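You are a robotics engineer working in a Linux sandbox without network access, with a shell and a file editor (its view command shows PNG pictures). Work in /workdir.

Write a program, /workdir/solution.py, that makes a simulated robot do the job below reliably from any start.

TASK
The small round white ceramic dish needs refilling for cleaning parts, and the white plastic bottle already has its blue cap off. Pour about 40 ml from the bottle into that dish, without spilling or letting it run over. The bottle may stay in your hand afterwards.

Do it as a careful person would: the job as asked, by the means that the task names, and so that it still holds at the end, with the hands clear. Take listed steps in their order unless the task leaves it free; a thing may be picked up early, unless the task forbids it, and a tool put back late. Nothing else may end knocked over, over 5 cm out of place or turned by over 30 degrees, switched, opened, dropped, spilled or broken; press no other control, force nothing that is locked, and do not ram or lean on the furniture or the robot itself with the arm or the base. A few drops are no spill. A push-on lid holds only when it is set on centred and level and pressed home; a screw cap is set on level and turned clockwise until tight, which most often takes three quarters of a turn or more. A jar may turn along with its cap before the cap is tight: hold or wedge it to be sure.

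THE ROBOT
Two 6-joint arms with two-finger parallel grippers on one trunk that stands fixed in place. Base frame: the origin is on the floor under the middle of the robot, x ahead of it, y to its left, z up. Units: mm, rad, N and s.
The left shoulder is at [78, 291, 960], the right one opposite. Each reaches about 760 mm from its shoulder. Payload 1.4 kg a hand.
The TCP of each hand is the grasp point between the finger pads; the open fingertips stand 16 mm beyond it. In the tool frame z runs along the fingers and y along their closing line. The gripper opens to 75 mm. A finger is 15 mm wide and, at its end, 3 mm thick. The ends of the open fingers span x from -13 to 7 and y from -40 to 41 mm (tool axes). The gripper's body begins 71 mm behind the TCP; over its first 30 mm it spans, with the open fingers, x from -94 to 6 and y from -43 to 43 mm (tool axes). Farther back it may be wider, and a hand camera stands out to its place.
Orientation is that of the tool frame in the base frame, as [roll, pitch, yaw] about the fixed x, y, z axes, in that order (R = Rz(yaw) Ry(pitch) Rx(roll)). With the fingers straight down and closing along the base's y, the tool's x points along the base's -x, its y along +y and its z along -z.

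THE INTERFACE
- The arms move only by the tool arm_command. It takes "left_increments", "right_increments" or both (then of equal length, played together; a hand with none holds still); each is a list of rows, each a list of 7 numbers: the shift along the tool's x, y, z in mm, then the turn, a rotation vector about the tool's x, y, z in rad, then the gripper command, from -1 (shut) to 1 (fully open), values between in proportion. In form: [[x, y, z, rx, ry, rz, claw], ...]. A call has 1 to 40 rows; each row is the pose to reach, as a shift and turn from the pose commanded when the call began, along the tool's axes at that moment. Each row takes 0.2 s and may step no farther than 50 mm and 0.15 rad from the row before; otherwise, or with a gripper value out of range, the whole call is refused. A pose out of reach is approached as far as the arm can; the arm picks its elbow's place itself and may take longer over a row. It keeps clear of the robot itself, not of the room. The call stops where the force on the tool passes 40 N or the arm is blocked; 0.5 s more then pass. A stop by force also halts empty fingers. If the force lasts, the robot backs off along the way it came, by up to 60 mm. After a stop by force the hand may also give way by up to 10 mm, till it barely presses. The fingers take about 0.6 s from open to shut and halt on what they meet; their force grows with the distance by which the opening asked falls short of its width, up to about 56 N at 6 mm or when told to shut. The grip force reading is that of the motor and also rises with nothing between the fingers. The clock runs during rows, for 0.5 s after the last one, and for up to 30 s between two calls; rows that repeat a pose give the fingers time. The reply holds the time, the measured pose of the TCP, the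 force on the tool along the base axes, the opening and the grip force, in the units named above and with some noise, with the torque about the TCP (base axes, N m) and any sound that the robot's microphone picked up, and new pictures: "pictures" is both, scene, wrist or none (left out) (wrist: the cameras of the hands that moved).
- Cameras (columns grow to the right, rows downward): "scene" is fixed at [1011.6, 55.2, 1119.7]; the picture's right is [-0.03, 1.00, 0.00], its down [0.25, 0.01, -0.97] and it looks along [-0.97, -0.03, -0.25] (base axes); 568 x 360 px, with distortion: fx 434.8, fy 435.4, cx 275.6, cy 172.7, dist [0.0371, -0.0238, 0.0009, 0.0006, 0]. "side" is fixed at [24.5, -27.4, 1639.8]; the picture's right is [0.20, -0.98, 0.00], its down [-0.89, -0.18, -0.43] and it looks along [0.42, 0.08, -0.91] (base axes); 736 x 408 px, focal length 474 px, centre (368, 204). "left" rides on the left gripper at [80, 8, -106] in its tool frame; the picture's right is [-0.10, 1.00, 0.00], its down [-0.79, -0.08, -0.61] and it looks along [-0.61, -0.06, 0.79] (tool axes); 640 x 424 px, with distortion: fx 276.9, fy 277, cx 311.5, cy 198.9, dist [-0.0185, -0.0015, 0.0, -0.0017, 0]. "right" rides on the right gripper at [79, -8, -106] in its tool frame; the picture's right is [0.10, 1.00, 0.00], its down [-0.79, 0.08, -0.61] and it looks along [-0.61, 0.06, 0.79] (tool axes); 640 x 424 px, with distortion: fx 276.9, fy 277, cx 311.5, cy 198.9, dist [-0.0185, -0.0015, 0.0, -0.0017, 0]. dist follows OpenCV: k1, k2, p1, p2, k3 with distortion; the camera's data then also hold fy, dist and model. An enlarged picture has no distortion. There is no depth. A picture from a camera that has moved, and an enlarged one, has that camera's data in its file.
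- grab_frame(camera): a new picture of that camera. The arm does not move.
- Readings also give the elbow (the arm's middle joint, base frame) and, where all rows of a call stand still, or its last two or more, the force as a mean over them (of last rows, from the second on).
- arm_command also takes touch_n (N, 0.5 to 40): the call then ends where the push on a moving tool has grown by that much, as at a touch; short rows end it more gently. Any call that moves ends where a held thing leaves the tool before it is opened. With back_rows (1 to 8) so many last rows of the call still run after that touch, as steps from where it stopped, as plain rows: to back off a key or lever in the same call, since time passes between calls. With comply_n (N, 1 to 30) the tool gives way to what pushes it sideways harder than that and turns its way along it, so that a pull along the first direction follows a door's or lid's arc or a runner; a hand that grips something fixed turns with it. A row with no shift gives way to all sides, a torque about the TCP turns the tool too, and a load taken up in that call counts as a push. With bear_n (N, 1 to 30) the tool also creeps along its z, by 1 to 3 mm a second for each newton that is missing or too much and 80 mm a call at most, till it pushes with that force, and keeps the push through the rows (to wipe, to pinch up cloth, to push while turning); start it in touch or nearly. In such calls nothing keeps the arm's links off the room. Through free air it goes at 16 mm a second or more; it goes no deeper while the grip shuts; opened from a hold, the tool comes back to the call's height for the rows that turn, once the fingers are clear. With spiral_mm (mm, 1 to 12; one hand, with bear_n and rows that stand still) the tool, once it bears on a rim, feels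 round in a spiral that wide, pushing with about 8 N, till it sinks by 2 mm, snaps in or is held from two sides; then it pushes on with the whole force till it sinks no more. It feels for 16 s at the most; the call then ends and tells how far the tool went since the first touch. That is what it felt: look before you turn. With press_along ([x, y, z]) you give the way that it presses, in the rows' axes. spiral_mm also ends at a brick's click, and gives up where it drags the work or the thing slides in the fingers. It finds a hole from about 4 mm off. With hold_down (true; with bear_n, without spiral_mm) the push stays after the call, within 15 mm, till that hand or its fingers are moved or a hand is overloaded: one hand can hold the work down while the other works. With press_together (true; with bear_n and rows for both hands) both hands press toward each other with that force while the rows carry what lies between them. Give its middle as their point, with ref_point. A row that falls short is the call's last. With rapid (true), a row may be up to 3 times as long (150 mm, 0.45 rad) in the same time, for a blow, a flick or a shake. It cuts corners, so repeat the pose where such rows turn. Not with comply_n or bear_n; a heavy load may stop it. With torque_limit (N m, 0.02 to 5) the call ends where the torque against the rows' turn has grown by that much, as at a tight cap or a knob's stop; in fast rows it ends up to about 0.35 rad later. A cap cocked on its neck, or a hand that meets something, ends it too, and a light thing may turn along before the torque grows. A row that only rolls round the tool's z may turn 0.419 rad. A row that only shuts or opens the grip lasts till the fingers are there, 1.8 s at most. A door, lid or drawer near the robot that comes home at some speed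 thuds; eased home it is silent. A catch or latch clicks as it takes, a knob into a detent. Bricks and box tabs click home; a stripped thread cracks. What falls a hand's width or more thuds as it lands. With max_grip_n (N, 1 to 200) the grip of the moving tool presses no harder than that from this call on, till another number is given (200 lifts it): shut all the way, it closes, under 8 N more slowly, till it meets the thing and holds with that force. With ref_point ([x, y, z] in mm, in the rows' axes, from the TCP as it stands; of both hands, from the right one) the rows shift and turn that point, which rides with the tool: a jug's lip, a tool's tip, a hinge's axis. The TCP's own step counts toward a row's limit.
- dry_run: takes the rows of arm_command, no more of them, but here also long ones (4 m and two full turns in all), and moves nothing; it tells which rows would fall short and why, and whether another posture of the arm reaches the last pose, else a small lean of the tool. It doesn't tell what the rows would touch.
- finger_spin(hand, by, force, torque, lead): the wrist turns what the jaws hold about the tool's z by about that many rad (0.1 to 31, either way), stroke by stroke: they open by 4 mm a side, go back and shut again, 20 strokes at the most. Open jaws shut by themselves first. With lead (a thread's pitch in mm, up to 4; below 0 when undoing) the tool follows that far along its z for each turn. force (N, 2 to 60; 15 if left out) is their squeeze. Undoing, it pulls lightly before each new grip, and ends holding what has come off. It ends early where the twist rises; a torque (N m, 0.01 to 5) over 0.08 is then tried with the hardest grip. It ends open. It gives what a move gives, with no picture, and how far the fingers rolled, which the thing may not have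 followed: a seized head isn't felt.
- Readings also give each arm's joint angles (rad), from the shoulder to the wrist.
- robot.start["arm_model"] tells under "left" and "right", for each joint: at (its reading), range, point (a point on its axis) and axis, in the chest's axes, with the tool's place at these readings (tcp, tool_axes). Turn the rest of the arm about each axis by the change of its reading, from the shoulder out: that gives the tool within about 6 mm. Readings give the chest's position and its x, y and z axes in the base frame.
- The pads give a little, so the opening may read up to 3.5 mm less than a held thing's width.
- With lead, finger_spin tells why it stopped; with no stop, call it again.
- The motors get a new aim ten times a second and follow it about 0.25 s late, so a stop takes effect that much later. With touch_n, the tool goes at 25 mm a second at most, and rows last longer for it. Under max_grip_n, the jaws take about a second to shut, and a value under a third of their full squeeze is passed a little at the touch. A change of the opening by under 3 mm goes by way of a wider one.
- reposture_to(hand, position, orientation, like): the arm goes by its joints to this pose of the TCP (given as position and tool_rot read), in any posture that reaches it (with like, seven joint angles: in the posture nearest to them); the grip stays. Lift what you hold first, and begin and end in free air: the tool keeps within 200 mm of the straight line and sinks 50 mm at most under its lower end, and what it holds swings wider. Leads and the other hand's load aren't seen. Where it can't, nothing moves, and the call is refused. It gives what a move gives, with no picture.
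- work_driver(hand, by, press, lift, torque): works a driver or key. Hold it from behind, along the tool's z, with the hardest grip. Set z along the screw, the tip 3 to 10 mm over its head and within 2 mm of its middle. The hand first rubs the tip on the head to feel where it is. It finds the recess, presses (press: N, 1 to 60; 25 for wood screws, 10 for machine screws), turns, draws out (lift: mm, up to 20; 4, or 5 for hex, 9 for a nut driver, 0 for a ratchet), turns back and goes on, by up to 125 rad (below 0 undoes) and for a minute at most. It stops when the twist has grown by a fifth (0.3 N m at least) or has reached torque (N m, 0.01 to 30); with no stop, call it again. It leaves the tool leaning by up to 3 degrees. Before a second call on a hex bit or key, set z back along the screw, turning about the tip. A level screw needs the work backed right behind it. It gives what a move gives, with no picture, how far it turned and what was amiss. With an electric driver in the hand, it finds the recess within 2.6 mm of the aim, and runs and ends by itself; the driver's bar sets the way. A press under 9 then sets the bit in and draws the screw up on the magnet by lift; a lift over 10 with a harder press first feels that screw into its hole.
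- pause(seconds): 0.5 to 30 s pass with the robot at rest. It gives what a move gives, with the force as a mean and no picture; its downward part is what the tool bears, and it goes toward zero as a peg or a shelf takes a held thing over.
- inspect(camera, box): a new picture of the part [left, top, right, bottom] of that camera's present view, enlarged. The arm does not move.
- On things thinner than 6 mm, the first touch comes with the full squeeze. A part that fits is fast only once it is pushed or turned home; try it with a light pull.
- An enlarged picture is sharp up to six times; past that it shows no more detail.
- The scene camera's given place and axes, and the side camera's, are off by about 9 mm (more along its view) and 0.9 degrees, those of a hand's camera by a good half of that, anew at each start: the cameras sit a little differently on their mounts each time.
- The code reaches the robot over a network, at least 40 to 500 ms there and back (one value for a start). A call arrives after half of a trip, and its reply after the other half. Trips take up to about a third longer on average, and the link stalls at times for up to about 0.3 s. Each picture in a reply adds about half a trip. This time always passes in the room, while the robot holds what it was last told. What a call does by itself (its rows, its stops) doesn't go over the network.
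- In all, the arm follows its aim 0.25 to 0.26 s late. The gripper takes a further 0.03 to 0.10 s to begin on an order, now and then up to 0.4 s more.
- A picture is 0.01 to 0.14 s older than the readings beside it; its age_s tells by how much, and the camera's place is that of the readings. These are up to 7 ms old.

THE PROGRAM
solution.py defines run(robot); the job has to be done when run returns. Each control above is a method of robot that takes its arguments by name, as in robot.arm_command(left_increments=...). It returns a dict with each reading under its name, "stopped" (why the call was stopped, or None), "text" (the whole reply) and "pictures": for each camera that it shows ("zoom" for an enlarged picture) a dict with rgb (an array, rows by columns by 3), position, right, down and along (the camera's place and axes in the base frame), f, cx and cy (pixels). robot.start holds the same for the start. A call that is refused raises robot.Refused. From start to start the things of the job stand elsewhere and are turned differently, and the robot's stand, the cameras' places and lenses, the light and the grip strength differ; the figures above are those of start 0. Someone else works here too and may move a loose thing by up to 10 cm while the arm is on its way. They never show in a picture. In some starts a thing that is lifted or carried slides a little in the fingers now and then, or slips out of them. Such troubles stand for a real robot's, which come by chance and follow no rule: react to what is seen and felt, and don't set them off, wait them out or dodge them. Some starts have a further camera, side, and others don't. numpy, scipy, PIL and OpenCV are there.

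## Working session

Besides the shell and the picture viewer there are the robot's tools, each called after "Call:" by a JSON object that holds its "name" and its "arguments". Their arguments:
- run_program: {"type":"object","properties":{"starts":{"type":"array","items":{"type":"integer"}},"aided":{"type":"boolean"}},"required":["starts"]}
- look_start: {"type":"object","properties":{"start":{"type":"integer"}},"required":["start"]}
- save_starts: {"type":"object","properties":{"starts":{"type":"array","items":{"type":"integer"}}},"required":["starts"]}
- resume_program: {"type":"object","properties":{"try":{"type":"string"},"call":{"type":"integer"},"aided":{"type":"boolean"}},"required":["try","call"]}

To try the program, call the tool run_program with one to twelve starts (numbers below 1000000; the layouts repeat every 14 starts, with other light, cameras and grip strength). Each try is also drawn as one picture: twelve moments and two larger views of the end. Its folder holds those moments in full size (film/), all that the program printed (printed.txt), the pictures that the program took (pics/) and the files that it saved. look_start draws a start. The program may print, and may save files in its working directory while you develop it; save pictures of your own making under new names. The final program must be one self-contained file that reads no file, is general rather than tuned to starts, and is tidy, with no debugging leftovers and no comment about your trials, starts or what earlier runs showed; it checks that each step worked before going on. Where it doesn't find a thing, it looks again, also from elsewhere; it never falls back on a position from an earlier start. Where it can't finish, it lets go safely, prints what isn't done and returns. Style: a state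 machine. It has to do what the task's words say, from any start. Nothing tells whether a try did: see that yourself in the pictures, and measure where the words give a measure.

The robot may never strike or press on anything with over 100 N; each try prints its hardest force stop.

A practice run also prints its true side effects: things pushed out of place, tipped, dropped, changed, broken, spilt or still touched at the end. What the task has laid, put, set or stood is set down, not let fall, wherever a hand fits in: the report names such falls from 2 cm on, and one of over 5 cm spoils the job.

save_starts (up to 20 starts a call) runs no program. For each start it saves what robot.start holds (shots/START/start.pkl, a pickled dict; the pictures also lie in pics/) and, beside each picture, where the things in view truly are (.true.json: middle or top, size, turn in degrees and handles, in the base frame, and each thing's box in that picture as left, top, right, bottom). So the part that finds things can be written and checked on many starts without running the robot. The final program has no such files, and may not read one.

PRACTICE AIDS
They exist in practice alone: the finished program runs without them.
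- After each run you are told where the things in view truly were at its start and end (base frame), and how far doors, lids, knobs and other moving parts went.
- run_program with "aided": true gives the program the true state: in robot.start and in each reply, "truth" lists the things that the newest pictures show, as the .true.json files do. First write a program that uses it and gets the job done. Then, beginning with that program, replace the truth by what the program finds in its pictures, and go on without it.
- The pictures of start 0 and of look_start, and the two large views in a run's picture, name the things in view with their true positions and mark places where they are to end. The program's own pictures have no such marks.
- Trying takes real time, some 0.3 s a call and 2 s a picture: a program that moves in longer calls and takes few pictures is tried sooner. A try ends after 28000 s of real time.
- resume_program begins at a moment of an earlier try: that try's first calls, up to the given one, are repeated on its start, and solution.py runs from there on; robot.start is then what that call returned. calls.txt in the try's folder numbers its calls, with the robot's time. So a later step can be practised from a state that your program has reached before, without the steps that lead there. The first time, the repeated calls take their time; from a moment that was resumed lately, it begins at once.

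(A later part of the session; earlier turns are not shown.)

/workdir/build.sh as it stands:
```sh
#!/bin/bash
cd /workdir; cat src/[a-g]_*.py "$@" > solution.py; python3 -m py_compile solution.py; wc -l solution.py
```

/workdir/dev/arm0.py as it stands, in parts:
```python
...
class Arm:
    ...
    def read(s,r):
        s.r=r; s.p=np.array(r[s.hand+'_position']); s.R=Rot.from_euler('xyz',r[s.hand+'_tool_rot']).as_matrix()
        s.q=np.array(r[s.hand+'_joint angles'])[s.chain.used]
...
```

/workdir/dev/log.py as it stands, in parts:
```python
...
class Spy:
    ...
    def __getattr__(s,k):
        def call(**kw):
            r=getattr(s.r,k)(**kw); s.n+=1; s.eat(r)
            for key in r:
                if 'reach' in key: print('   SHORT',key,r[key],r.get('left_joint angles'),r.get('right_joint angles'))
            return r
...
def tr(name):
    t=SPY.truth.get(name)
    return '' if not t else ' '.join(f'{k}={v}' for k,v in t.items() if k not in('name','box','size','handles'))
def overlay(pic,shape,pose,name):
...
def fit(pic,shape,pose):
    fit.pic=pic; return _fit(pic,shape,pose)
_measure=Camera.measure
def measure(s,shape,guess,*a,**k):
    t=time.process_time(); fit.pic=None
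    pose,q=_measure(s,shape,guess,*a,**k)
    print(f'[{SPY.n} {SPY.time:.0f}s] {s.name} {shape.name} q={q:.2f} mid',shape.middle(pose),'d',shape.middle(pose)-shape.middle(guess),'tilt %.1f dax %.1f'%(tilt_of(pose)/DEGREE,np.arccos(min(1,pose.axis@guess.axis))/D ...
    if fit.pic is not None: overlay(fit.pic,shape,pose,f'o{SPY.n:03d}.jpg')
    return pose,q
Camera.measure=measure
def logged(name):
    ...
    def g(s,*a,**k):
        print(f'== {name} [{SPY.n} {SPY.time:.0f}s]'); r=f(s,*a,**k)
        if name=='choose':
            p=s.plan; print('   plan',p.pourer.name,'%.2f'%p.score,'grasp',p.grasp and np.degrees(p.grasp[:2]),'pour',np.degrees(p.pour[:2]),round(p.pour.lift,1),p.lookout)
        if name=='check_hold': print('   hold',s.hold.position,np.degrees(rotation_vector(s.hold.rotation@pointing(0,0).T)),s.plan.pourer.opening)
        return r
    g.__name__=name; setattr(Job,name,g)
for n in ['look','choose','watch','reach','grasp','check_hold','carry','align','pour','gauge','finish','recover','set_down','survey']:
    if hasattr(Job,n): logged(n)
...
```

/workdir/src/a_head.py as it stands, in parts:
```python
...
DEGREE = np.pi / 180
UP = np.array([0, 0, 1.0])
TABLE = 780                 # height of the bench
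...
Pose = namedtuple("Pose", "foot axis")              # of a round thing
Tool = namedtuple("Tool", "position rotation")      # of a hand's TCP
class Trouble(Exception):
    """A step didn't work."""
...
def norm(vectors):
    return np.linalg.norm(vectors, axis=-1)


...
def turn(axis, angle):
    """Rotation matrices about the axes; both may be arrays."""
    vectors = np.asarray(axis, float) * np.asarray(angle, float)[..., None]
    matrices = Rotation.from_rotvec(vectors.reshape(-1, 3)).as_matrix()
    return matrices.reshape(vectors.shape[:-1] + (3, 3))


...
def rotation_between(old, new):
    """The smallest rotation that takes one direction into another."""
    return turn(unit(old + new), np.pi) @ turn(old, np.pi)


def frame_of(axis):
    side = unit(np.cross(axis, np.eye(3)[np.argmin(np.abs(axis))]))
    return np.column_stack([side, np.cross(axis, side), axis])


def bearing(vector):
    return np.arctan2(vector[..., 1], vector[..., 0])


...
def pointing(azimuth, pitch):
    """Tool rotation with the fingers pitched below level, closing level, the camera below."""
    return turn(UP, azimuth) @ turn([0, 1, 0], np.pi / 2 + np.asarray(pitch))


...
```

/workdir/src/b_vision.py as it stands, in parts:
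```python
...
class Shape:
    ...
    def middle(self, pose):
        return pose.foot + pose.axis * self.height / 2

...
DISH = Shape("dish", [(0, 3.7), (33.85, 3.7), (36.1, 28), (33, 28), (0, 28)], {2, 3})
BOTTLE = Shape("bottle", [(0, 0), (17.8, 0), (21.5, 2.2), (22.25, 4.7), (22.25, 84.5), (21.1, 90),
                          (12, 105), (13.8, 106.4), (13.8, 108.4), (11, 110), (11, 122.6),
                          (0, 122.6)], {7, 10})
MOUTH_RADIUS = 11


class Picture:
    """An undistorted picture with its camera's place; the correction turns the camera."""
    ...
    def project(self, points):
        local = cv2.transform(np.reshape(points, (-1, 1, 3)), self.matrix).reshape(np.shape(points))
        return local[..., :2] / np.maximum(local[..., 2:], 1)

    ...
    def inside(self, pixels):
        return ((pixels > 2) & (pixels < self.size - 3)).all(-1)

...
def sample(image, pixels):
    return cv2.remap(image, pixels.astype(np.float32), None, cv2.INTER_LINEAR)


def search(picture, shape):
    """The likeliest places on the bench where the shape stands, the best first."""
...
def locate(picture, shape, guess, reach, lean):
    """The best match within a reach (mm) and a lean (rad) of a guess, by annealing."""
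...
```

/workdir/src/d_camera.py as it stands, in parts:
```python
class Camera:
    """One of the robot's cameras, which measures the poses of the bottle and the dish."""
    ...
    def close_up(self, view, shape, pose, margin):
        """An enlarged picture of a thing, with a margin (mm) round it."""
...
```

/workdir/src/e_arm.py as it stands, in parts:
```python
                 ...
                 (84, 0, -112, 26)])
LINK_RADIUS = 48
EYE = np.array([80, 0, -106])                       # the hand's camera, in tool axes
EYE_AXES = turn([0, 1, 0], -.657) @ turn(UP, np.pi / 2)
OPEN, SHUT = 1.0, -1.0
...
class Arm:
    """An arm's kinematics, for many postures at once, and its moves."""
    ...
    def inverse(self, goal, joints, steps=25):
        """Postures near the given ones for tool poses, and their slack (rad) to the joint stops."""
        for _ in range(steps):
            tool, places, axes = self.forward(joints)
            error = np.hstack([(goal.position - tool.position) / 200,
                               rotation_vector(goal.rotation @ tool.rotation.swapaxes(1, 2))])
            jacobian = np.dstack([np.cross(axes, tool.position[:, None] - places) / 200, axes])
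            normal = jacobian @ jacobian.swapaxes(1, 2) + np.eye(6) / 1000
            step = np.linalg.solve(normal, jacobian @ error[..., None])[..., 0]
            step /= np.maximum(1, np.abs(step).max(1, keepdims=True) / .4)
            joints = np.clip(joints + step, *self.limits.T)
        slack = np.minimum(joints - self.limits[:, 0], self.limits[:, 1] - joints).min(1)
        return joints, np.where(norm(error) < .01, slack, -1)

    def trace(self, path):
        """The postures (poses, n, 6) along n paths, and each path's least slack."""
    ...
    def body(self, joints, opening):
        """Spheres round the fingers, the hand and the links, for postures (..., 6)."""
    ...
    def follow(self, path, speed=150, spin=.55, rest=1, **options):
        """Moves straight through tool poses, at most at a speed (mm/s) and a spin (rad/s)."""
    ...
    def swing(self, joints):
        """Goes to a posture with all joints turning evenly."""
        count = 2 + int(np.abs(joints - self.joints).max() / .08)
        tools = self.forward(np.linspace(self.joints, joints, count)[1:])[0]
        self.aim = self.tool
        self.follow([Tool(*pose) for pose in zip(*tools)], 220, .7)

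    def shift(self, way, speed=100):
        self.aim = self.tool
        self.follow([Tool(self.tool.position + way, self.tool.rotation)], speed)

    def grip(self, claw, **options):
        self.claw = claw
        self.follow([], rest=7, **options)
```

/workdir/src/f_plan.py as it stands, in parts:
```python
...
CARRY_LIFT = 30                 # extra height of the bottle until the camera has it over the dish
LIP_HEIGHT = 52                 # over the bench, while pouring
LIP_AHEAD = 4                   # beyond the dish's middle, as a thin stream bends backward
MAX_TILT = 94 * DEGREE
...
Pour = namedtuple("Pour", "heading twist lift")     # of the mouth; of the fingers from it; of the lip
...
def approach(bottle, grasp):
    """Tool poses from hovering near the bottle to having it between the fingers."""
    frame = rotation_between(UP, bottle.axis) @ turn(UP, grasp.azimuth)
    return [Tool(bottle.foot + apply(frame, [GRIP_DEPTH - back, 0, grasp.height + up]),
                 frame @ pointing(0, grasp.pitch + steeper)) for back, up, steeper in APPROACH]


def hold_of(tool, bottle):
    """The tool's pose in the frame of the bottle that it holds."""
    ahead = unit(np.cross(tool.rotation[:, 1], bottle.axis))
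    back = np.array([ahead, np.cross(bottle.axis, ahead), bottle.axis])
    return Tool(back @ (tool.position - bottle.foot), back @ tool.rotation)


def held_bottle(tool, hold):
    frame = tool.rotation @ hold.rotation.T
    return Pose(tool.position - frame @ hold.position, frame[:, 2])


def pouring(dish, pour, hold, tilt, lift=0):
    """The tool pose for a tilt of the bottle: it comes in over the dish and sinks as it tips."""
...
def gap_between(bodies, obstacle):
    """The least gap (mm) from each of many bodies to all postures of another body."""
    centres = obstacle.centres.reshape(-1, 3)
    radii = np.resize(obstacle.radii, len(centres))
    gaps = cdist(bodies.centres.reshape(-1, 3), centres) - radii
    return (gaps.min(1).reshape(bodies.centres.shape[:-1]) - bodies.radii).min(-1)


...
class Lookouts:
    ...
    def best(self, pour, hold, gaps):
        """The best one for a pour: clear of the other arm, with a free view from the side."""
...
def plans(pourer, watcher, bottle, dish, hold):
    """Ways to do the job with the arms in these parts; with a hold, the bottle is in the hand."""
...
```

View /tmp/m.png

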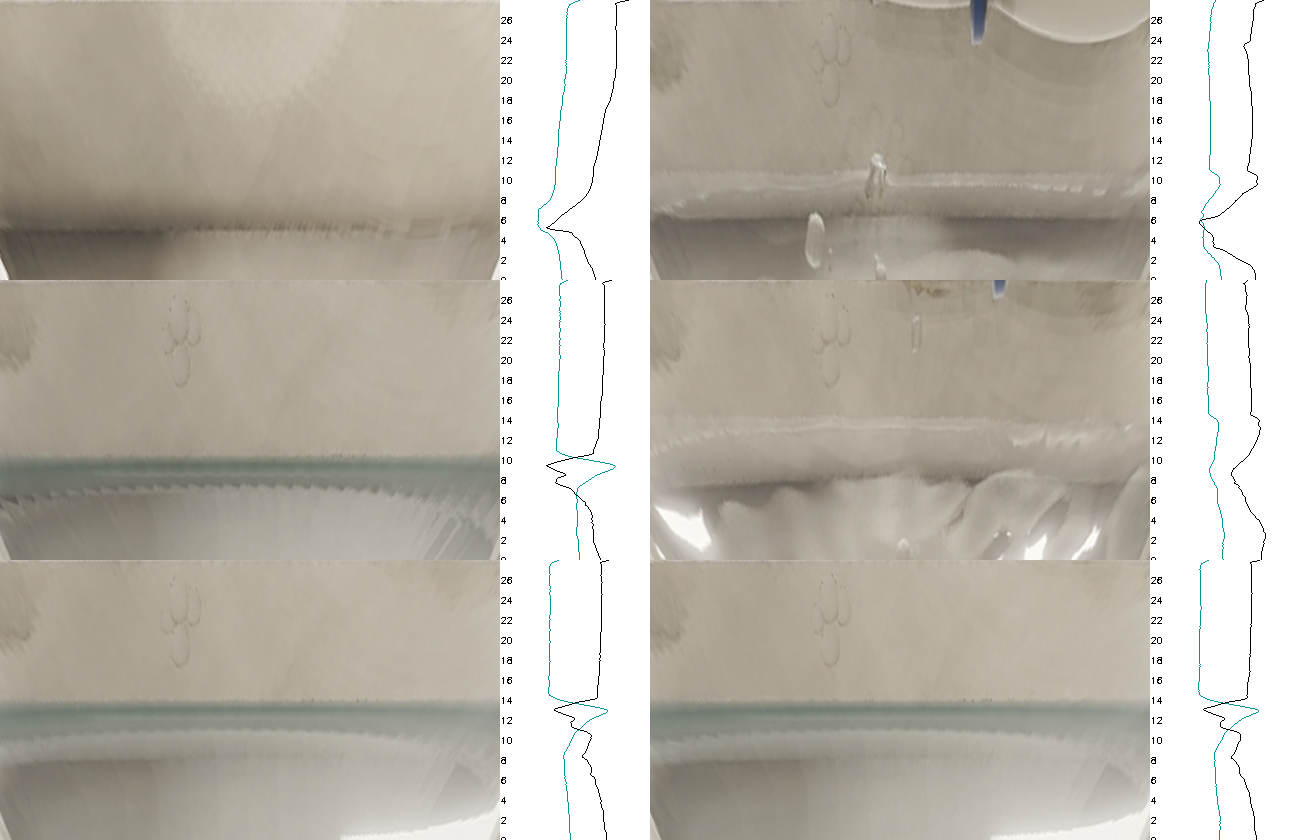

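```bash
cd /workdir/src && cat > c_level.py <<'E'
def volume_in(picture, dish):
    """The ml in the dish, from the blue-green line that the liquid draws on the far inner wall."""
    frame = frame_of(dish.axis)
    angles = bearing((dish.foot - picture.eye) @ frame) + np.linspace(-1.2, 1.2, 300)
    heights = np.arange(DISH.height - 1, DISH_FLOOR, -.1)[:, None]
    radii = 33 - .09 * (DISH.height - heights)
    wall = np.dstack(np.broadcast_arrays(radii * np.cos(angles), radii * np.sin(angles), heights))
    colour = np.log(sample(picture.rgb, picture.project(dish.foot + wall @ frame.T)) + 10)
    rise = np.percentile(gaussian_filter1d(colour @ [-1, .5, .5], 4, axis=0, order=1), 50, axis=1)
    volume_in.last = rise.max() * 10, heights[rise.argmax(), 0]
    if rise.max() < .002:
        return None
    return (heights[rise.argmax(), 0] - DISH_FLOOR) * ML_PER_MM


E
python3 - <<'E'
s=open('b_vision.py').read()
s=s.replace("MOUTH_RADIUS = 11\n","MOUTH_RADIUS = 11\nDISH_FLOOR = 5.2\nML_PER_MM = 3.15\n")
open('b_vision.py','w').write(s)
s=open('d_camera.py').read()
a=s.index('    def measure')
s=s[:a]+'''    def measure(self, shape, guess, reach, lean=.04, view=None):
        """Looks for a thing within a reach (mm) and a lean (rad) of a guess."""
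        view = view or self.view()
        if not view.inside(view.project(shape.middle(guess))):
            return Sighting(guess, 0, view)
        pose = locate(view, shape, guess, reach, lean)
        picture = self.close_up(view, shape, pose, 12)
        return Sighting(*fit(picture, shape, locate(picture, shape, pose, 5, .06)), picture)


def stood_up(sighting):
    """The turn of the camera that makes a thing stand upright, and where the thing is then."""
    fix, eye = rotation_between(sighting.pose.axis, UP), sighting.picture.eye
    return fix, Pose(eye + fix @ (sighting.pose.foot - eye), UP)


'''
s='''Sighting = namedtuple("Sighting", "pose quality picture")


'''+s
open('d_camera.py','w').write(s)
s=open('e_arm.py').read()
s=s.replace('''        return joints, np.where(norm(error) < .01, slack, -1)
''','''        slack = np.minimum(slack, .43 * joints[:, ELBOW] ** 2)      # little reach is left near 0
        return joints, np.where(norm(error) < .01, slack, -1)
''').replace("LINK_RADIUS = 48\n","LINK_RADIUS = 48\nELBOW = 2\n")
open('e_arm.py','w').write(s)
s=open('f_plan.py').read()
s=s.replace('''    centres = obstacle.centres.reshape(-1, 3)
    radii = np.resize(obstacle.radii, len(centres))
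    gaps = cdist(bodies.centres.reshape(-1, 3), centres) - radii
    return (gaps.min(1).reshape(bodies.centres.shape[:-1]) - bodies.radii).min(-1)
''','''    centres = obstacle.centres.reshape(-1, len(obstacle.radii), 3)
    gaps = [(cdist(centres[:, i], bodies.centres.reshape(-1, 3)).min(0) - radius)
            for i, radius in enumerate(obstacle.radii)]
    return (np.min(gaps, 0).reshape(bodies.centres.shape[:-1]) - bodies.radii).min(-1)
''').replace("LIP_AHEAD = 4 ","LIP_AHEAD = 7 ")
open('f_plan.py','w').write(s)
E
cat > g_job.py <<'E'
# ---------------------------------------------------------------- the job

TARGET, TOLERANCE = 40, 4   # ml
FIRST_TILT = 87.5 * DEGREE  # lets out well over half of it
ML_PER_RAD = 5 / DEGREE
READY_TILT = 72 * DEGREE    # nothing runs out yet
GAUGE_TILT = 64 * DEGREE
GRIP_FORCE = 30
SURE = .6                   # share of a free outline that has to match
SURE_IN_PART = .42          # the same where fingers may be in front of it
SAFE_HEIGHT = TABLE + 200   # of the TCP, over everything on the bench
MAX_TROUBLES = 6


class Job:
    """The state machine: each state does a step, checks it and returns the next state."""

    def __init__(self, robot):
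        self.robot = robot
        self.arms = [Arm(robot, "left"), Arm(robot, "right")]
        self.fixed = [Camera(robot, name) for name in ("scene", "side")
                      if name in robot.start["pictures"]]
        self.bottle = self.dish = self.plan = self.hold = None
        self.way_in, self.failed = [], []
        self.tilt = self.lift = self.poured = 0
        self.pour_tilt = FIRST_TILT

    def run(self):
        state = self.look
        while state:
            try:
                state = state()
            except (Trouble, self.robot.Refused) as trouble:
                print(f"{state.__name__}: {trouble}")
                self.failed.append(self.plan)
                state = self.recover if len(self.failed) < MAX_TROUBLES + 3 else None

    # ------------------------------------------------------------ states

    def look(self):
        for arm in self.free_arms():
            arm.rise(SAFE_HEIGHT)
        self.dish = self.find(DISH)
        if not self.hold:
            self.bottle = self.find(BOTTLE)
        return self.choose

    def choose(self):
        parts = [(self.plan.pourer, self.plan.watcher)] if self.hold else [self.arms, self.arms[::-1]]
        options = [plan for arms in parts for plan in plans(*arms, self.bottle, self.dish, self.hold)]
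        if not options:
            raise Trouble("there is no way to reach the bottle and the dish")
        self.plan = max(options, key=lambda plan: plan.score - .4 * sum(
            old.pourer is plan.pourer and abs(old.pour.heading - plan.pour.heading) < .1
            for old in self.failed if old))
        return self.watch

    def watch(self):
        watcher = self.plan.watcher
        watcher.claw = SHUT
        watcher.swing(self.plan.lookout)
        watcher.camera.correction = np.eye(3)
        sighting = watcher.camera.measure(DISH, self.dish, 60, .1)
        if sighting.quality < SURE:
            raise Trouble("the dish is not where it was")
        watcher.camera.correction, self.dish = stood_up(sighting)
        return self.carry if self.hold else self.reach

    def reach(self):
        arm = self.plan.pourer
        arm.claw = OPEN
        arm.swing(self.plan.hover)
        for step, (reach, lean) in enumerate([(55, .1), (20, .05), (10, .03)], 1):
            self.sight_bottle(reach, lean)
            self.way_in.append(arm.tool)
            arm.reach(approach(self.bottle, self.plan.grasp)[step], 80)
        return self.grasp

    def grasp(self):
        arm = self.plan.pourer
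        self.sight_bottle(10, .03)
        arm.grip(SHUT, max_grip_n=GRIP_FORCE)
        if abs(arm.opening - 2 * BOTTLE.radius) > 6:
            raise Trouble("the fingers have not closed on the bottle")
        self.hold, self.way_in = hold_of(arm.tool, self.bottle), []
        arm.reach(Tool(arm.tool.position + UP * 50, arm.tool.rotation), 70, 8)
        self.check_hold()
        return self.carry

    def carry(self):
        self.check_dish()
        self.tilt, self.lift = 0, CARRY_LIFT
        self.plan.pourer.reach(self.pose_at(0, CARRY_LIFT), 120, 8)
        self.tip(58 * DEGREE, CARRY_LIFT)
        self.check_hold()
        self.correct(55, .1)
        self.tip(GAUGE_TILT, 12)
        self.correct(15, .05)
        return self.pour

    def pour(self):
        self.tip(READY_TILT, 5)
        self.check_hold()
        self.correct(12, .04)
        self.tip(self.pour_tilt - 7 * DEGREE, 0, .25, 0)
        self.tip(self.pour_tilt, 0, .12, 20)
        self.tip(GAUGE_TILT, 12)
        return self.gauge

    def gauge(self):
        self.robot.pause(seconds=3)
        sighting = self.check_dish()
        self.poured = volume_in(sighting.picture, sighting.pose) or 0
        if self.poured > TARGET - TOLERANCE:
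            return self.finish
        self.pour_tilt += min((TARGET - self.poured) / ML_PER_RAD, 4 * DEGREE)
        if self.pour_tilt > MAX_TILT + 3 * DEGREE:
            raise Trouble("the dish doesn't fill")
        return self.pour

    def finish(self):
        self.tip(0, CARRY_LIFT)
        print(f"Done: the dish holds about {self.poured:.0f} ml.")

    def recover(self):
        """Gets the bottle upright or the hand clear, then starts anew, unless it is time to stop."""
        if self.hold and self.plan.pourer.opening < MOUTH_RADIUS:
            self.hold = None
        if self.hold and self.tilt:
            self.tip(0, CARRY_LIFT)
        if self.hold and len(self.failed) > 1:
            self.set_down()
        if self.plan and not self.hold:
            self.withdraw()
        if len(self.failed) < MAX_TROUBLES:
            return self.look
        print(f"Not done: the dish holds about {self.poured:.0f} of {TARGET} ml.")

    # ------------------------------------------------------------ their steps

    def free_arms(self):
        return [self.plan.watcher] if self.hold else self.arms

    def find(self, shape):
        """Where a thing stands, from the first camera that shows it."""
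        for camera in self.viewpoints():
            view = camera.view()
            for guess in search(view, shape):
                sighting = camera.measure(shape, guess, 12, .08, view)
                foot = (sighting.pose if camera in self.fixed else stood_up(sighting)[1]).foot
                if sighting.quality > SURE and abs(foot[2] - TABLE) < 35:
                    return Pose(np.append(foot[:2], TABLE), UP)
        raise Trouble(f"the {shape.name} is not to be seen")

    def viewpoints(self):
        """The fixed cameras, then the free hands' cameras from several places over the bench."""
        yield from self.fixed
        for inward, arm in product((.55, 0), self.free_arms()):
            azimuth = -inward * np.sign(arm.pivots[0, 1])
            place = np.append(arm.pivots[0, :2], TABLE) + turn(UP, azimuth) @ [300, 0, 280]
            joints, _ = arm.trace([Tool(place[None], pointing([azimuth], 70 * DEGREE))])
            arm.claw = OPEN
            arm.swing(joints[0, 0])
            yield arm.camera
            yield from self.fixed

    def sight_bottle(self, reach, lean):
        sighting = self.plan.pourer.camera.measure(BOTTLE, self.bottle, reach, lean)
        if sighting.quality < SURE_IN_PART:
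            raise Trouble("the bottle is not where it was")
        self.bottle = sighting.pose

    def check_dish(self, view=None):
        sighting = self.plan.watcher.camera.measure(DISH, self.dish, 25, .02, view)
        if sighting.quality < SURE_IN_PART:
            raise Trouble("the dish is not where it was")
        self.dish = Pose(sighting.pose.foot, UP)
        return sighting

    def check_hold(self):
        """Measures how the bottle sits in the fingers, as it may have slid."""
        arm = self.plan.pourer
        sighting = arm.camera.measure(BOTTLE, held_bottle(arm.tool, self.hold), 12, .08)
        if sighting.quality > SURE_IN_PART:
            self.hold = hold_of(arm.tool, sighting.pose)
        if abs(arm.opening - 2 * BOTTLE.radius) > 6:
            raise Trouble("the bottle has slipped")

    def correct(self, reach, lean):
        """Takes the hand to be where the watching camera sees the bottle, relative to the dish."""
        arm, camera = self.plan.pourer, self.plan.watcher.camera
        view, expected = camera.view(), held_bottle(arm.aim, self.hold)
        self.check_dish(view)
        seen, quality, _ = camera.measure(BOTTLE, expected, reach, lean, view)
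        if quality < SURE_IN_PART:
            raise Trouble("the bottle is not to be seen over the dish")
        fix = rotation_between(expected.axis, seen.axis)
        arm.aim = Tool(seen.foot + fix @ (arm.aim.position - expected.foot), fix @ arm.aim.rotation)

    def pose_at(self, tilt, lift):
        return pouring(self.dish, self.plan.pour, self.hold, tilt, lift)

    def tip(self, tilt, lift, spin=.4, rest=1):
        steps = np.linspace((self.tilt, self.lift), (tilt, lift), 2 + int(abs(tilt - self.tilt) / .07))
        self.tilt, self.lift = tilt, lift
        self.plan.pourer.follow([self.pose_at(*step) for step in steps[1:]], 120, spin, rest)

    def set_down(self):
        pass

    def withdraw(self):
        arm = self.plan.pourer
        way_out, self.way_in = self.way_in[::-1], []
        arm.grip(OPEN)
        arm.aim = arm.tool
        arm.follow(way_out, 100)
        arm.rise(SAFE_HEIGHT)


def run(robot):
    Job(robot).run()
E
python3 - <<'E'
s=open('e_arm.py').read()
a=s.index('    def shift'); b=s.index('    def grip')
s=s[:a]+'''    def rise(self, height):
        missing = height - self.tool.position[2]
        if missing > 0:
            self.aim = self.tool
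            self.follow([Tool(self.tool.position + UP * (missing + 15), self.tool.rotation)])

'''+s[b:]
open('e_arm.py','w').write(s)
s=open('../dev/log.py').read()
s=s.replace("        def call(**kw):","        if k=='Refused': return s.r.Refused\n        def call(**kw):")
s=s.replace("pose,q=_measure(s,shape,guess,*a,**k)","res=_measure(s,shape,guess,*a,**k); pose,q,_=res").replace("    return pose,q\nCamera","    return res\nCamera")
s=s.replace("        if name=='check_hold'","        if name=='gauge': print('   GAUGE %.1f ml'%s.poured,np.round(volume_in.last,3).tolist(),'next %.1f'%(s.pour_tilt/DEGREE))\n        if name=='check_hold'")
s=s.replace("' '.join(f'{k}={v}' for k,v in t.items() if k not in('name','box','size','handles'))","f\"{[int(v) for v in t['centre']]} {t.get('tilt')}\"")
s=s.replace("'survey'","'withdraw'")
open('../dev/log.py','w').write(s)
E
cat > ../dev/dump.py <<'E'
def after(job):
    a=job.plan.pourer; best=None
    if not job.hold: return
    job.plan.watcher.rise(1050)
    for dx,dy,dh in product((-130,-90,0,90),(-110,0,110),(-.5,-.25,0,.25,.5)):
        if np.hypot(dx,dy)<85: continue
        D=Pose(job.dish.foot+[dx,dy,0],UP); P=Pour(np.array([job.plan.pour.heading+dh]),np.array([job.plan.pour.twist]),0)
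        q,s=a.trace([pouring(D,P,job.hold,t*DEGREE,l) for t,l in ((0,40),(60,40),(90,60),(128,75))])
        g=gap_between(a.body(q[:,0],44),job.plan.watcher.body(job.plan.watcher.joints,0)).min()
        v=min(s[0],.3)+min(g,50)/100-abs(dh)*.05
        if D.foot[0]>300 and (best is None or v>best[0]): best=v,D,Pour(P.heading[0],P.twist[0],0)
    print('DUMP',best)
    job.dish=best[1]; job.plan=job.plan._replace(pour=best[2])
    a.reach(job.pose_at(0,40),120,8); job.tilt,job.lift=0,40
    job.tip(60*DEGREE,40); job.tip(90*DEGREE,60); job.tip(128*DEGREE,75); SPY.pause(seconds=12)
E
cd /workdir; OMP_NUM_THREADS=1 python3 dev/p1.py; ./build.sh dev/log.py dev/dump.py
```

```text
0 l tot -1.25 az -75 pitch 29 | head 29 (59) tw -29 lift 5 | az -99 el 33 d 329[ 0.29  0.56  1.36  0.64  0.81 -1.61] 16.8
0 r tot -1.70 az 61 pitch 29 | head -36 (-75) tw 29 lift 5 | az 117 el 30 d 365[ 0.02  0.62  1.14  1.22  0.83 -1.72] 6.7
1 l tot -0.96 az -31 pitch 29 | head 13 (59) tw -29 lift 5 | az -88 el 33 d 329[ 0.05  0.14  1.92  0.64  0.74 -1.8 ] 1.7
1 r tot -1.30 az 6 pitch 29 | head -25 (-59) tw 29 lift 5 | az 91 el 33 d 412[ 0.24  0.52  1.18  1.    0.84 -1.53] 4.7
2 l tot -2.06 az -29 pitch 29 | head 36 (75) tw -40 lift 7 | az -121 el 36 d 345[ 0.1   0.62  1.1   1.14  0.97 -1.44] 2.4
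2 r tot -1.42 az 41 pitch 29 | head -31 (-59) tw 29 lift 5 | az 102 el 26 d 345[ 0.21  0.64  1.32  0.48  0.7  -1.41] 5.9
3 l tot -0.90 az -19 pitch 29 | head 30 (59) tw -29 lift 5 | az -93 el 33 d 329[ 0.41  0.52  1.43  0.63  0.81 -1.62] 7.4
3 r tot -3.08 az 42 pitch 29 | head 121 (75) tw -29 lift 5 | az -301 el 35 d 324[ 0.53 -0.49  2.62  0.53  1.65  1.66] 1.4
4 l tot -1.62 az -30 pitch 29 | head 32 (75) tw -29 lift 5 | az -107 el 37 d 309[ 0.19  0.7   1.05  1.06  1.1  -1.15] 5.1
4 r tot -1.25 az 40 pitch 29 | head 90 (59) tw -20 lift 2 | az 75 el 32 d 441[ 1.   -0.5   2.46  0.37  1.85  1.63] 1.7
5 l tot -1.62 az -76 pitch 29 | head -139 (-90) tw 40 lift 7 | az 58 el 37 d 309[ 0.06  0.47  1.41  0.95  1.08 -1.2 ] 6.7
5 r tot -0.82 az 57 pitch 29 | head -19 (-45) tw 29 lift 5 | az 93 el 29 d 322[ 0.5   0.64  1.23  0.78  0.95 -1.15] 4.7
6 l tot -4.45 az -7 pitch 23 | head -131 (-105) tw 59 lift 10 | az 55 el 33 d 376[ 0.11  0.83  0.91  0.72  0.66 -1.78] 4.3
6 r tot -2.71 az 23 pitch 23 | head 121 (90) tw -59 lift 10 | az -43 el 26 d 290[ 0.09  0.82  1.17  0.5   0.61 -1.68] 2.1
7 l tot -1.51 az -15 pitch 29 | head 18 (59) tw -40 lift 7 | az -92 el 37 d 309[ 0.21  0.71  1.03  1.07  1.1  -1.15] 3.9
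7 r tot -1.01 az 46 pitch 29 | head -29 (-59) tw 29 lift 5 | az 96 el 32 d 336[ 0.33  0.87  0.75  1.22  0.9  -1.43] 1.8
8 l tot -1.75 az -50 pitch 29 | head -148 (-89) tw 40 lift 7 | az 58 el 37 d 309[-0.2   0.19  1.78  0.91  1.06 -1.3 ] 3.5
8 r tot -0.97 az 7 pitch 29 | head -44 (-59) tw 20 lift 2 | az 95 el 26 d 345[ 0.58  0.76  1.13  0.53  0.71 -1.38] 2.9
9 l tot -2.50 az -44 pitch 23 | head 19 (75) tw -59 lift 10 | az -108 el 40 d 302[-0.16  0.58  1.26  1.17  1.18 -1.09] 1.3
9 r tot -0.90 az 31 pitch 29 | head -33 (-45) tw 20 lift 2 | az 87 el 26 d 345[ 0.55  0.94  0.82  0.64  0.73 -1.35] 2.8
10 l tot -1.85 az -25 pitch 29 | head -134 (-90) tw 40 lift 7 | az 52 el 37 d 309[ 0.09  0.7   1.05  1.06  1.1  -1.15] 2.1
10 r tot -1.71 az 40 pitch 29 | head 84 (59) tw -20 lift 2 | az 70 el 36 d 421[ 0.68 -0.29  2.5   0.1   1.42  1.74] 2.5
11 l tot -2.10 az -35 pitch 29 | head -135 (-90) tw 40 lift 7 | az 52 el 37 d 309[ 0.04  0.64  1.15  1.02  1.1  -1.16] 2.4
11 r tot -1.66 az 36 pitch 29 | head -37 (-59) tw 20 lift 2 | az 117 el 38 d 449[ 0.36  0.38  1.29  0.84  1.   -1.57] 2.6
12 l tot -2.01 az -39 pitch 29 | head -138 (-90) tw 40 lift 7 | az 59 el 41 d 310[ 0.06  0.75  0.93  1.24  1.19 -1.12] 1.7
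12 r tot -1.43 az 36 pitch 29 | head -38 (-59) tw 20 lift 2 | az 114 el 31 d 383[ 0.42  0.48  1.4   0.6   0.92 -1.36] 2.9
13 l tot -2.17 az -31 pitch 29 | head -143 (-90) tw 50 lift 10 | az 59 el 40 d 302[-0.07  0.61  1.21  1.19  1.18 -1.08] 1.8
13 r tot -1.52 az 45 pitch 29 | head -28 (-45) tw 20 lift 2 | az 84 el 26 d 345[ 0.5   0.81  1.05  0.56  0.72 -1.37] 5.0
927 solution.py
```

Call:
{"name": "run_program", "arguments": {"starts": [4,0,6], "aided": true}}

```text
start 4: the program crashed; ended at 188 s after 122 calls; force stops 0; side effects: none; picture: runs/013_start4/film.png
truly, at the start (base frame, mm): alcohol bottle middle [475.0, 56.0, 841.0], turned 21.0 degrees; cleaning dish middle [461.0, -67.0, 794.0], turned 8.0 degrees; alcohol bottle cap middle [400.0, 120.0, 787.0], turned 90.0 degrees; orange right-turning propeller middle [611.0, -142.0, 783.0], turned -134.0 degrees
truly, at the end (base frame, mm): alcohol bottle middle [511.0, -16.0, 910.0], turned -55.0 degrees; cleaning dish middle [463.0, -67.0, 794.0], turned 8.0 degrees; orange left-turning propeller middle [626.0, 0.0, 783.0], turned -171.0 degrees; orange right-turning propeller middle [611.0, -142.0, 783.0], turned -134.0 degrees; alcohol bottle cap middle [400.0, 120.0, 787.0], turned 90.0 degrees; green left-turning propeller middle [715.0, -92.0, 783.0], turned 152.0 degrees; capacitor middle [621.0, -251.0, 790.0], turned -170.0 degrees; spare battery connector middle [663.0, -253.0, 784.0], turned 131.0 degrees; beeper switch middle [818.0, 36.0, 854.0], turned to -16.0 degrees (shut -16.0, open 16.0); white parts tray middle [776.0, 124.0, 797.0], turned 92.0 degrees; transmitter model wheel middle [828.0, -22.0, 847.0], turned to -0.0 degrees (shut 0.0,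 open 360.0); purple battery plug middle [689.0, -251.0, 784.0], turned 96.0 degrees; arm switch middle [824.0, -80.0, 854.0], turned to -16.0 degrees (shut -16.0, open 16.0); battery lead middle [676.0, -311.0, 790.0]; battery lead middle [683.0, -311.0, 790.0]; purple standoff middle [705.0, -254.0, 783.0], turned 90.0 degrees
truly, parts that move: transmitter model wheel turns from 0 (shut) to 360 (open) degrees: -0 at the start, -0 to -0 on the way, -0 at the end; arm switch turns from -16 (shut) to 16 (open) degrees: -16 at the start, -16 to -16 on the way, -16 at the end; beeper switch turns from -16 (shut) to 16 (open) degrees: -16 at the start, -16 to -16 on the way, -16 at the end; throttle stick turns from -24 (shut) to 24 (open) degrees: -24 at the start, -24 to -24 on the way, -24 at the end
0. 0.] tilt 0.0 dax 0.0 | [461, -67, 794] 0 0.5s
== check_hold [99 157s]
[101 157s] left bottle q=0.67 mid [499.9 -19.8 866. ] d [0.7 0.1 0.7] tilt 56.0 dax 0.6 | [500, -20, 852] 55 0.5s
   hold [ 9.   2.2 66. ] [ 0.  31.5  0. ] 42.5
[103 157s] right dish q=0.86 mid [464.9 -66.9 789.7] d [ 2.2 -0.1  0.1] tilt 0.0 dax 0.0 | [463, -67, 794] 0 0.6s
[104 157s] right bottle q=0.73 mid [501.5 -18.9 847.3] d [ -0.4   5.9 -30.4] tilt 55.3 dax 3.6 | [500, -20, 852] 55 0.5s
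[107 161s] right dish q=0.66 mid [461.8 -54.4 777.1] d [ -3.1  12.5 -12.6] tilt 4.0 dax 4.0 | [463, -67, 794] 0 0.5s
[108 161s] right bottle q=0.73 mid [503.2 -27.9 857. ] d [2.5 0.1 2.5] tilt 64.4 dax 0.9 | [502, -30, 862] 64 0.5s
== pour [108 161s]
== check_hold [109 164s]
[111 164s] left bottle q=0.64 mid [497.7 -18.6 855.8] d [-0.1  0.3 -0.3] tilt 72.4 dax 0.0 | [501, -17, 840] 72 0.5s
   hold [ 8.9  2.6 66.2] [-0.  31.5 -0. ] 42.5
[113 164s] right dish q=0.92 mid [464.9 -66.9 789.6] d [  3.1 -11.5  12.5] tilt 0.0 dax 0.0 | [463, -67, 794] 0 0.6s
[114 164s] right bottle q=0.70 mid [502.4 -16.1 834.7] d [ 3.7 -1.3  6.8] tilt 72.0 dax 0.3 | [501, -17, 839] 72 0.3s
== gauge [117 178s]
[120 182s] right dish q=0.88 mid [464.7 -66.6 789.6] d [-0.2  0.2 -0. ] tilt 0.0 dax 0.0 | [463, -67, 794] 0 0.5s
   GAUGE 66.8 ml [0.079, 26.4] next 99.5
== finish [120 182s]
Done: the dish holds about 67 ml.
   SHORT right hand out of reach, approached as far as the arm can row 5 (row 5: joint 4 at its end (1 is at the shoulder); short by 14.0 mm and 0.0 rad) [0.405, 1.049, 0.0, 0.681, 1.136, 0.588, -1.288] [0.066, 0.712, 0.0, 0.593, 1.539, 0.894, -1.332]
Traceback (most recent call last):
  File "solution.py", line 912, in run
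    if 'after' in globals(): after(job)
                             ~~~~~^^^^^
  File "solution.py", line 916, in after
    job.plan.watcher.rise(1050)
    ~~~~~~~~~~~~~~~~~~~~~^^^^^^
  File "solution.py", line 472, in rise
    self.follow([Tool(self.tool.position + UP * (missing + 15), self.tool.rotation)])
    ~~~~~~~~~~~^^^^^^^^^^^^^^^^^^^^^^^^^^^^^^^^^^^^^^^^^^^^^^^^^^^^^^^^^^^^^^^^^^^^^^
  File "solution.py", line 451, in follow
    raise Trouble(f"the {self.name} arm stopped: {reply['stopped'] or 'out of reach'}")
<run_path>.Trouble: the right arm stopped: out of reach

start 0: the program ran to its end; ended at 144 s after 71 calls; force stops 0; side effects: spilled 35 ml or g; something was spilt; picture: runs/013_start0/film.png
truly, at the start (base frame, mm): alcohol bottle middle [325.0, 30.0, 841.0], turned 87.0 degrees; cleaning dish middle [492.0, 45.0, 794.0], turned -80.0 degrees; alcohol bottle cap middle [400.0, 170.0, 787.0], turned 90.0 degrees; orange left-turning propeller middle [626.0, 50.0, 783.0], turned -171.0 degrees; orange right-turning propeller middle [611.0, -92.0, 783.0], turned -134.0 degrees; capacitor middle [621.0, -201.0, 790.0], turned -170.0 degrees
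truly, at the end (base frame, mm): alcohol bottle middle [357.0, 146.0, 962.0], turned 114.0 degrees; cleaning dish middle [495.0, 49.0, 794.0], turned -85.0 degrees; alcohol bottle cap middle [400.0, 170.0, 787.0], turned 90.0 degrees; orange right-turning propeller middle [611.0, -92.0, 783.0], turned -134.0 degrees; capacitor middle [621.0, -201.0, 790.0], turned -170.0 degrees; orange left-turning propeller middle [626.0, 50.0, 783.0], turned -171.0 degrees; spare battery connector middle [663.0, -203.0, 784.0], turned 131.0 degrees; green left-turning propeller middle [715.0, -41.0, 783.0], turned 152.0 degrees; purple battery plug middle [689.0, -201.0, 784.0], turned 96.0 degrees; purple standoff middle [705.0, -204.0, 783.0], turned 90.0 degrees; battery lead middle [676.0, -261.0, 790.0]; battery lead middle [684.0, -261.0, 790.0]; transmitter model wheel middle [828.0, 29.0, 847.0], turned to -0.0 degrees (shut 0.0, open 360.0); green right-turning propeller middle [797.0, -137.0, 783.0], turned 115.0 degrees; yaw stick middle [867.0, -12.0, 832.0], turned to -0.0 degrees (shut 0.0, open 22.0); drone transmitter middle [844.0, 30.0, 799.0], turned 93.0 degrees
truly, parts that move: transmitter model wheel turns from 0 (shut) to 360 (open) degrees: -0 at the start, -0 to -0 on the way, -0 at the end; yaw stick turns from 0 (shut) to 22 (open) degrees: -0 at the start, -0 to -0 on the way, -0 at the end; pitch stick turns from 0 (shut) to 24 (open) degrees: -0.1 at the start, -0.1 to -0.1 on the way, -0.1 at the end; roll stick turns from 0 (shut) to 22 (open) degrees: -0 at the start, -0 to -0 on the way, -0 at the end; arm switch turns from -16 (shut) to 16 (open) degrees: -16 at the start, -16 to -16 on the way, -16 at the end
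9 39s]
[21 39s] left bottle q=0.77 mid [314.1   7.3 865.2] d [-2.3 -0.8 -2. ] tilt 7.1 dax 0.7 | [325, 30, 841] 0 0.4s
== check_hold [24 47s]
[26 47s] left bottle q=0.64 mid [314.3   7.8 914.8] d [ 0.6  0.2 -0.3] tilt 7.4 dax 0.8 | [324, 30, 891] 0 0.5s
   hold [ 8.2  2.8 70.6] [ 0.7 31.6  0.2] 40.5
== carry [26 47s]
[28 47s] right dish q=0.91 mid [493.7  45.2 789.6] d [-0.2  0.3 -0. ] tilt 0.0 dax 0.0 | [492, 45, 794] 0 0.6s
== check_hold [31 59s]
[33 59s] left bottle q=0.48 mid [447.4  11.6 877.9] d [ 1.2 -2.9 -1.3] tilt 59.1 dax 2.9 | [445, 30, 875] 63 0.6s
   hold [ 5.   4.7 71.9] [ 0.4 28.7  0.1] 40.5
[35 59s] right dish q=0.89 mid [493.7  45.2 789.6] d [-0.   0.1  0.1] tilt 0.0 dax 0.0 | [492, 45, 794] 0 0.5s
[36 59s] right bottle q=0.48 mid [447.5  28.1 870.5] d [ 1.9 14.3 -5.2] tilt 63.0 dax 4.4 | [445, 30, 875] 63 0.6s
[39 65s] right dish q=0.93 mid [493.6  45.1 789.6] d [-0.  -0.1 -0. ] tilt 0.0 dax 0.0 | [492, 45, 794] 0 0.5s
[40 65s] right bottle q=0.42 mid [448.8  18.6 854.1] d [ 0.9 -0.1 -0.4] tilt 63.1 dax 3.3 | [445, 23, 858] 64 0.4s
== pour [40 65s]
== check_hold [41 69s]
[43 69s] left bottle q=0.45 mid [444.9   3.1 846.5] d [-0.6  0.6  0.1] tilt 68.4 dax 0.5 | [444, 21, 845] 72 0.4s
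   hold [ 5.8  4.2 72. ] [ 0.5 29.2  0.1] 40.5
[45 69s] right dish q=0.82 mid [493.6  45.2 789.4] d [-0.1  0.1 -0.2] tilt 0.0 dax 0.0 | [492, 45, 794] 0 0.7s
[46 69s] right bottle q=0.48 mid [446.6  18.8 840. ] d [ 0.9  0.5 -0.9] tilt 72.2 dax 2.8 | [444, 21, 845] 72 0.4s
== gauge [49 83s]
[52 87s] right dish q=0.92 mid [494.3  47.  789.5] d [0.7 1.7 0.1] tilt 0.0 dax 0.0 | [493, 47, 794] 0 0.6s
   GAUGE 24.9 ml [0.101, 13.1] next 90.5
== pour [52 87s]
== check_hold [53 90s]
[55 90s] left bottle q=0.50 mid [446.6   2.6 849.8] d [ 0.2 -0.1 -0.1] tilt 68.5 dax 0.4 | [446, 22, 849] 72 0.5s
   hold [ 5.4  4.3 71.9] [ 0.4 28.8  0.1] 40.2
[57 90s] right dish q=0.85 mid [494.3  47.  789.5] d [0. 0. 0.] tilt 0.0 dax 0.0 | [493, 47, 794] 0 0.6s
[58 90s] right bottle q=0.44 mid [448.7  18.5 844.9] d [ 1.5 -0.9  4.4] tilt 71.8 dax 0.7 | [446, 22, 849] 72 0.3s
== gauge [61 105s]
[64 109s] right dish q=0.88 mid [495.7  49.6 789.6] d [1.4 2.6 0. ] tilt 0.0 dax 0.0 | [495, 49, 794] 0 0.7s
   GAUGE 40.0 ml [0.1, 17.9] next 90.5
== finish [64 109s]
Done: the dish holds about 40 ml.
DUMP (np.float64(0.7407765522847654), Pose(foot=array([365.7, 159.6, 775.6]), axis=array([0., 0., 1.])), Pour(heading=np.float64(0.7743037649272768), twist=np.float64(-0.6981317007977318), lift=0))

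start 6: the program crashed; ended at 169 s after 118 calls; force stops 0; side effects: none; picture: runs/013_start6/film.png
truly, at the start (base frame, mm): alcohol bottle middle [692.0, -28.0, 841.0], turned -62.0 degrees; cleaning dish middle [605.0, 30.0, 794.0], turned 166.0 degrees; alcohol bottle cap middle [650.0, 220.0, 787.0], turned 90.0 degrees
truly, at the end (base frame, mm): alcohol bottle middle [646.0, -38.0, 929.0], turned -23.0 degrees; cleaning dish middle [605.0, 30.0, 794.0], turned 166.0 degrees; alcohol bottle cap middle [650.0, 220.0, 787.0], turned 90.0 degrees; orange right-turning propeller middle [861.0, -42.0, 783.0], turned -134.0 degrees; capacitor middle [871.0, -151.0, 790.0], turned -170.0 degrees; orange left-turning propeller middle [876.0, 100.0, 783.0], turned -171.0 degrees; spare battery connector middle [913.0, -153.0, 784.0], turned 131.0 degrees; purple battery plug middle [939.0, -151.0, 784.0], turned 96.0 degrees; battery lead middle [926.0, -211.0, 790.0]; purple standoff middle [955.0, -154.0, 783.0], turned 90.0 degrees; battery lead middle [933.0, -211.0, 790.0]; green left-turning propeller middle [965.0, 8.0, 783.0], turned 152.0 degrees; purple flight battery middle [920.0, -295.0, 795.0], turned -92.0 degrees; green right-turning propeller middle [1047.0, -87.0, 783.0], turned 115.0 degrees; arm switch middle [1074.0, 20.0, 854.0], turned to -16.0 degrees (shut -16.0, open 16.0)
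truly, parts that move: transmitter model wheel turns from 0 (shut) to 360 (open) degrees: -0 at the start, -0 to -0 on the way, -0 at the end; beeper switch turns from -16 (shut) to 16 (open) degrees: -16 at the start, -16 to -16 on the way, -16 at the end; arm switch turns from -16 (shut) to 16 (open) degrees: -16 at the start, -16 to -16 on the way, -16 at the end
40s] left dish q=0.84 mid [605.   27.7 816.7] d [-0.  -0.2 -0. ] tilt 0.0 dax 0.0 | [605, 30, 794] 0 0.5s
[100 140s] left bottle q=0.29 mid [640.  -21.3 928. ] d [ 5.7 -0.4 24.2] tilt 67.1 dax 13.8 | [635, -16, 914] 56 0.5s
carry: the bottle is not to be seen over the dish
== recover [100 140s]
== set_down [101 147s]
== look [101 147s]
[104 148s] scene dish q=0.95 mid [630.7  40.5 797.8] d [0.7 5.5 3.8] tilt 0.2 dax 0.2 | [605, 30, 794] 0 0.4s
== choose [104 148s]
   plan right -2.59 grasp None pour [120.8 -60. ] 6.0 [ 0.1  0.9  1.   0.5  0.6 -1.7]
== watch [104 148s]
[107 154s] left dish q=0.85 mid [615.1  30.5 803.6] d [-15.6 -10.    9.6] tilt 5.4 dax 5.4 | [605, 30, 794] 0 0.8s
== carry [107 154s]
[109 154s] left dish q=0.85 mid [604.8  27.2 817. ] d [ 0.  0. -0.] tilt 0.0 dax 0.0 | [605, 30, 794] 0 0.7s
== check_hold [111 161s]
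[113 161s] right bottle q=0.62 mid [636.9 -20.6 908.1] d [ 0.   0.3 -0.6] tilt 57.2 dax 0.1 | [635, -14, 919] 56 0.5s
   hold [ 8.1 -7.2 76.2] [-0.2 26.  -0. ] 42.6
[115 161s] left dish q=0.81 mid [604.8  27.2 817. ] d [-0. -0. -0.] tilt 0.0 dax 0.0 | [605, 30, 794] 0 0.6s
[116 161s] left bottle q=0.34 mid [636.  -12.8 939.4] d [ 2.   8.6 35.6] tilt 60.0 dax 4.6 | [634, -13, 919] 56 0.5s
carry: the bottle is not to be seen over the dish
== recover [116 161s]
== set_down [117 167s]
Not done: the dish holds about 0 of 40 ml.
   SHORT left hand out of reach, approached as far as the arm can row 5 (row 5: the arm can't take that pose from this posture; short by 31.0 mm and 0.0 rad) [0.066, 0.998, 0.0, 0.346, 1.1, 0.613, -1.663] [0.274, 0.986, 0.0, 0.908, 0.271, 0.887, -0.415]
Traceback (most recent call last):
  File "solution.py", line 912, in run
    if 'after' in globals(): after(job)
                             ~~~~~^^^^^
  File "solution.py", line 916, in after
    job.plan.watcher.rise(1050)
    ~~~~~~~~~~~~~~~~~~~~~^^^^^^
  File "solution.py", line 472, in rise
    self.follow([Tool(self.tool.position + UP * (missing + 15), self.tool.rotation)])
    ~~~~~~~~~~~^^^^^^^^^^^^^^^^^^^^^^^^^^^^^^^^^^^^^^^^^^^^^^^^^^^^^^^^^^^^^^^^^^^^^^
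  File "solution.py", line 451, in follow
    raise Trouble(f"the {self.name} arm stopped: {reply['stopped'] or 'out of reach'}")
<run_path>.Trouble: the left arm stopped: out of reach
```

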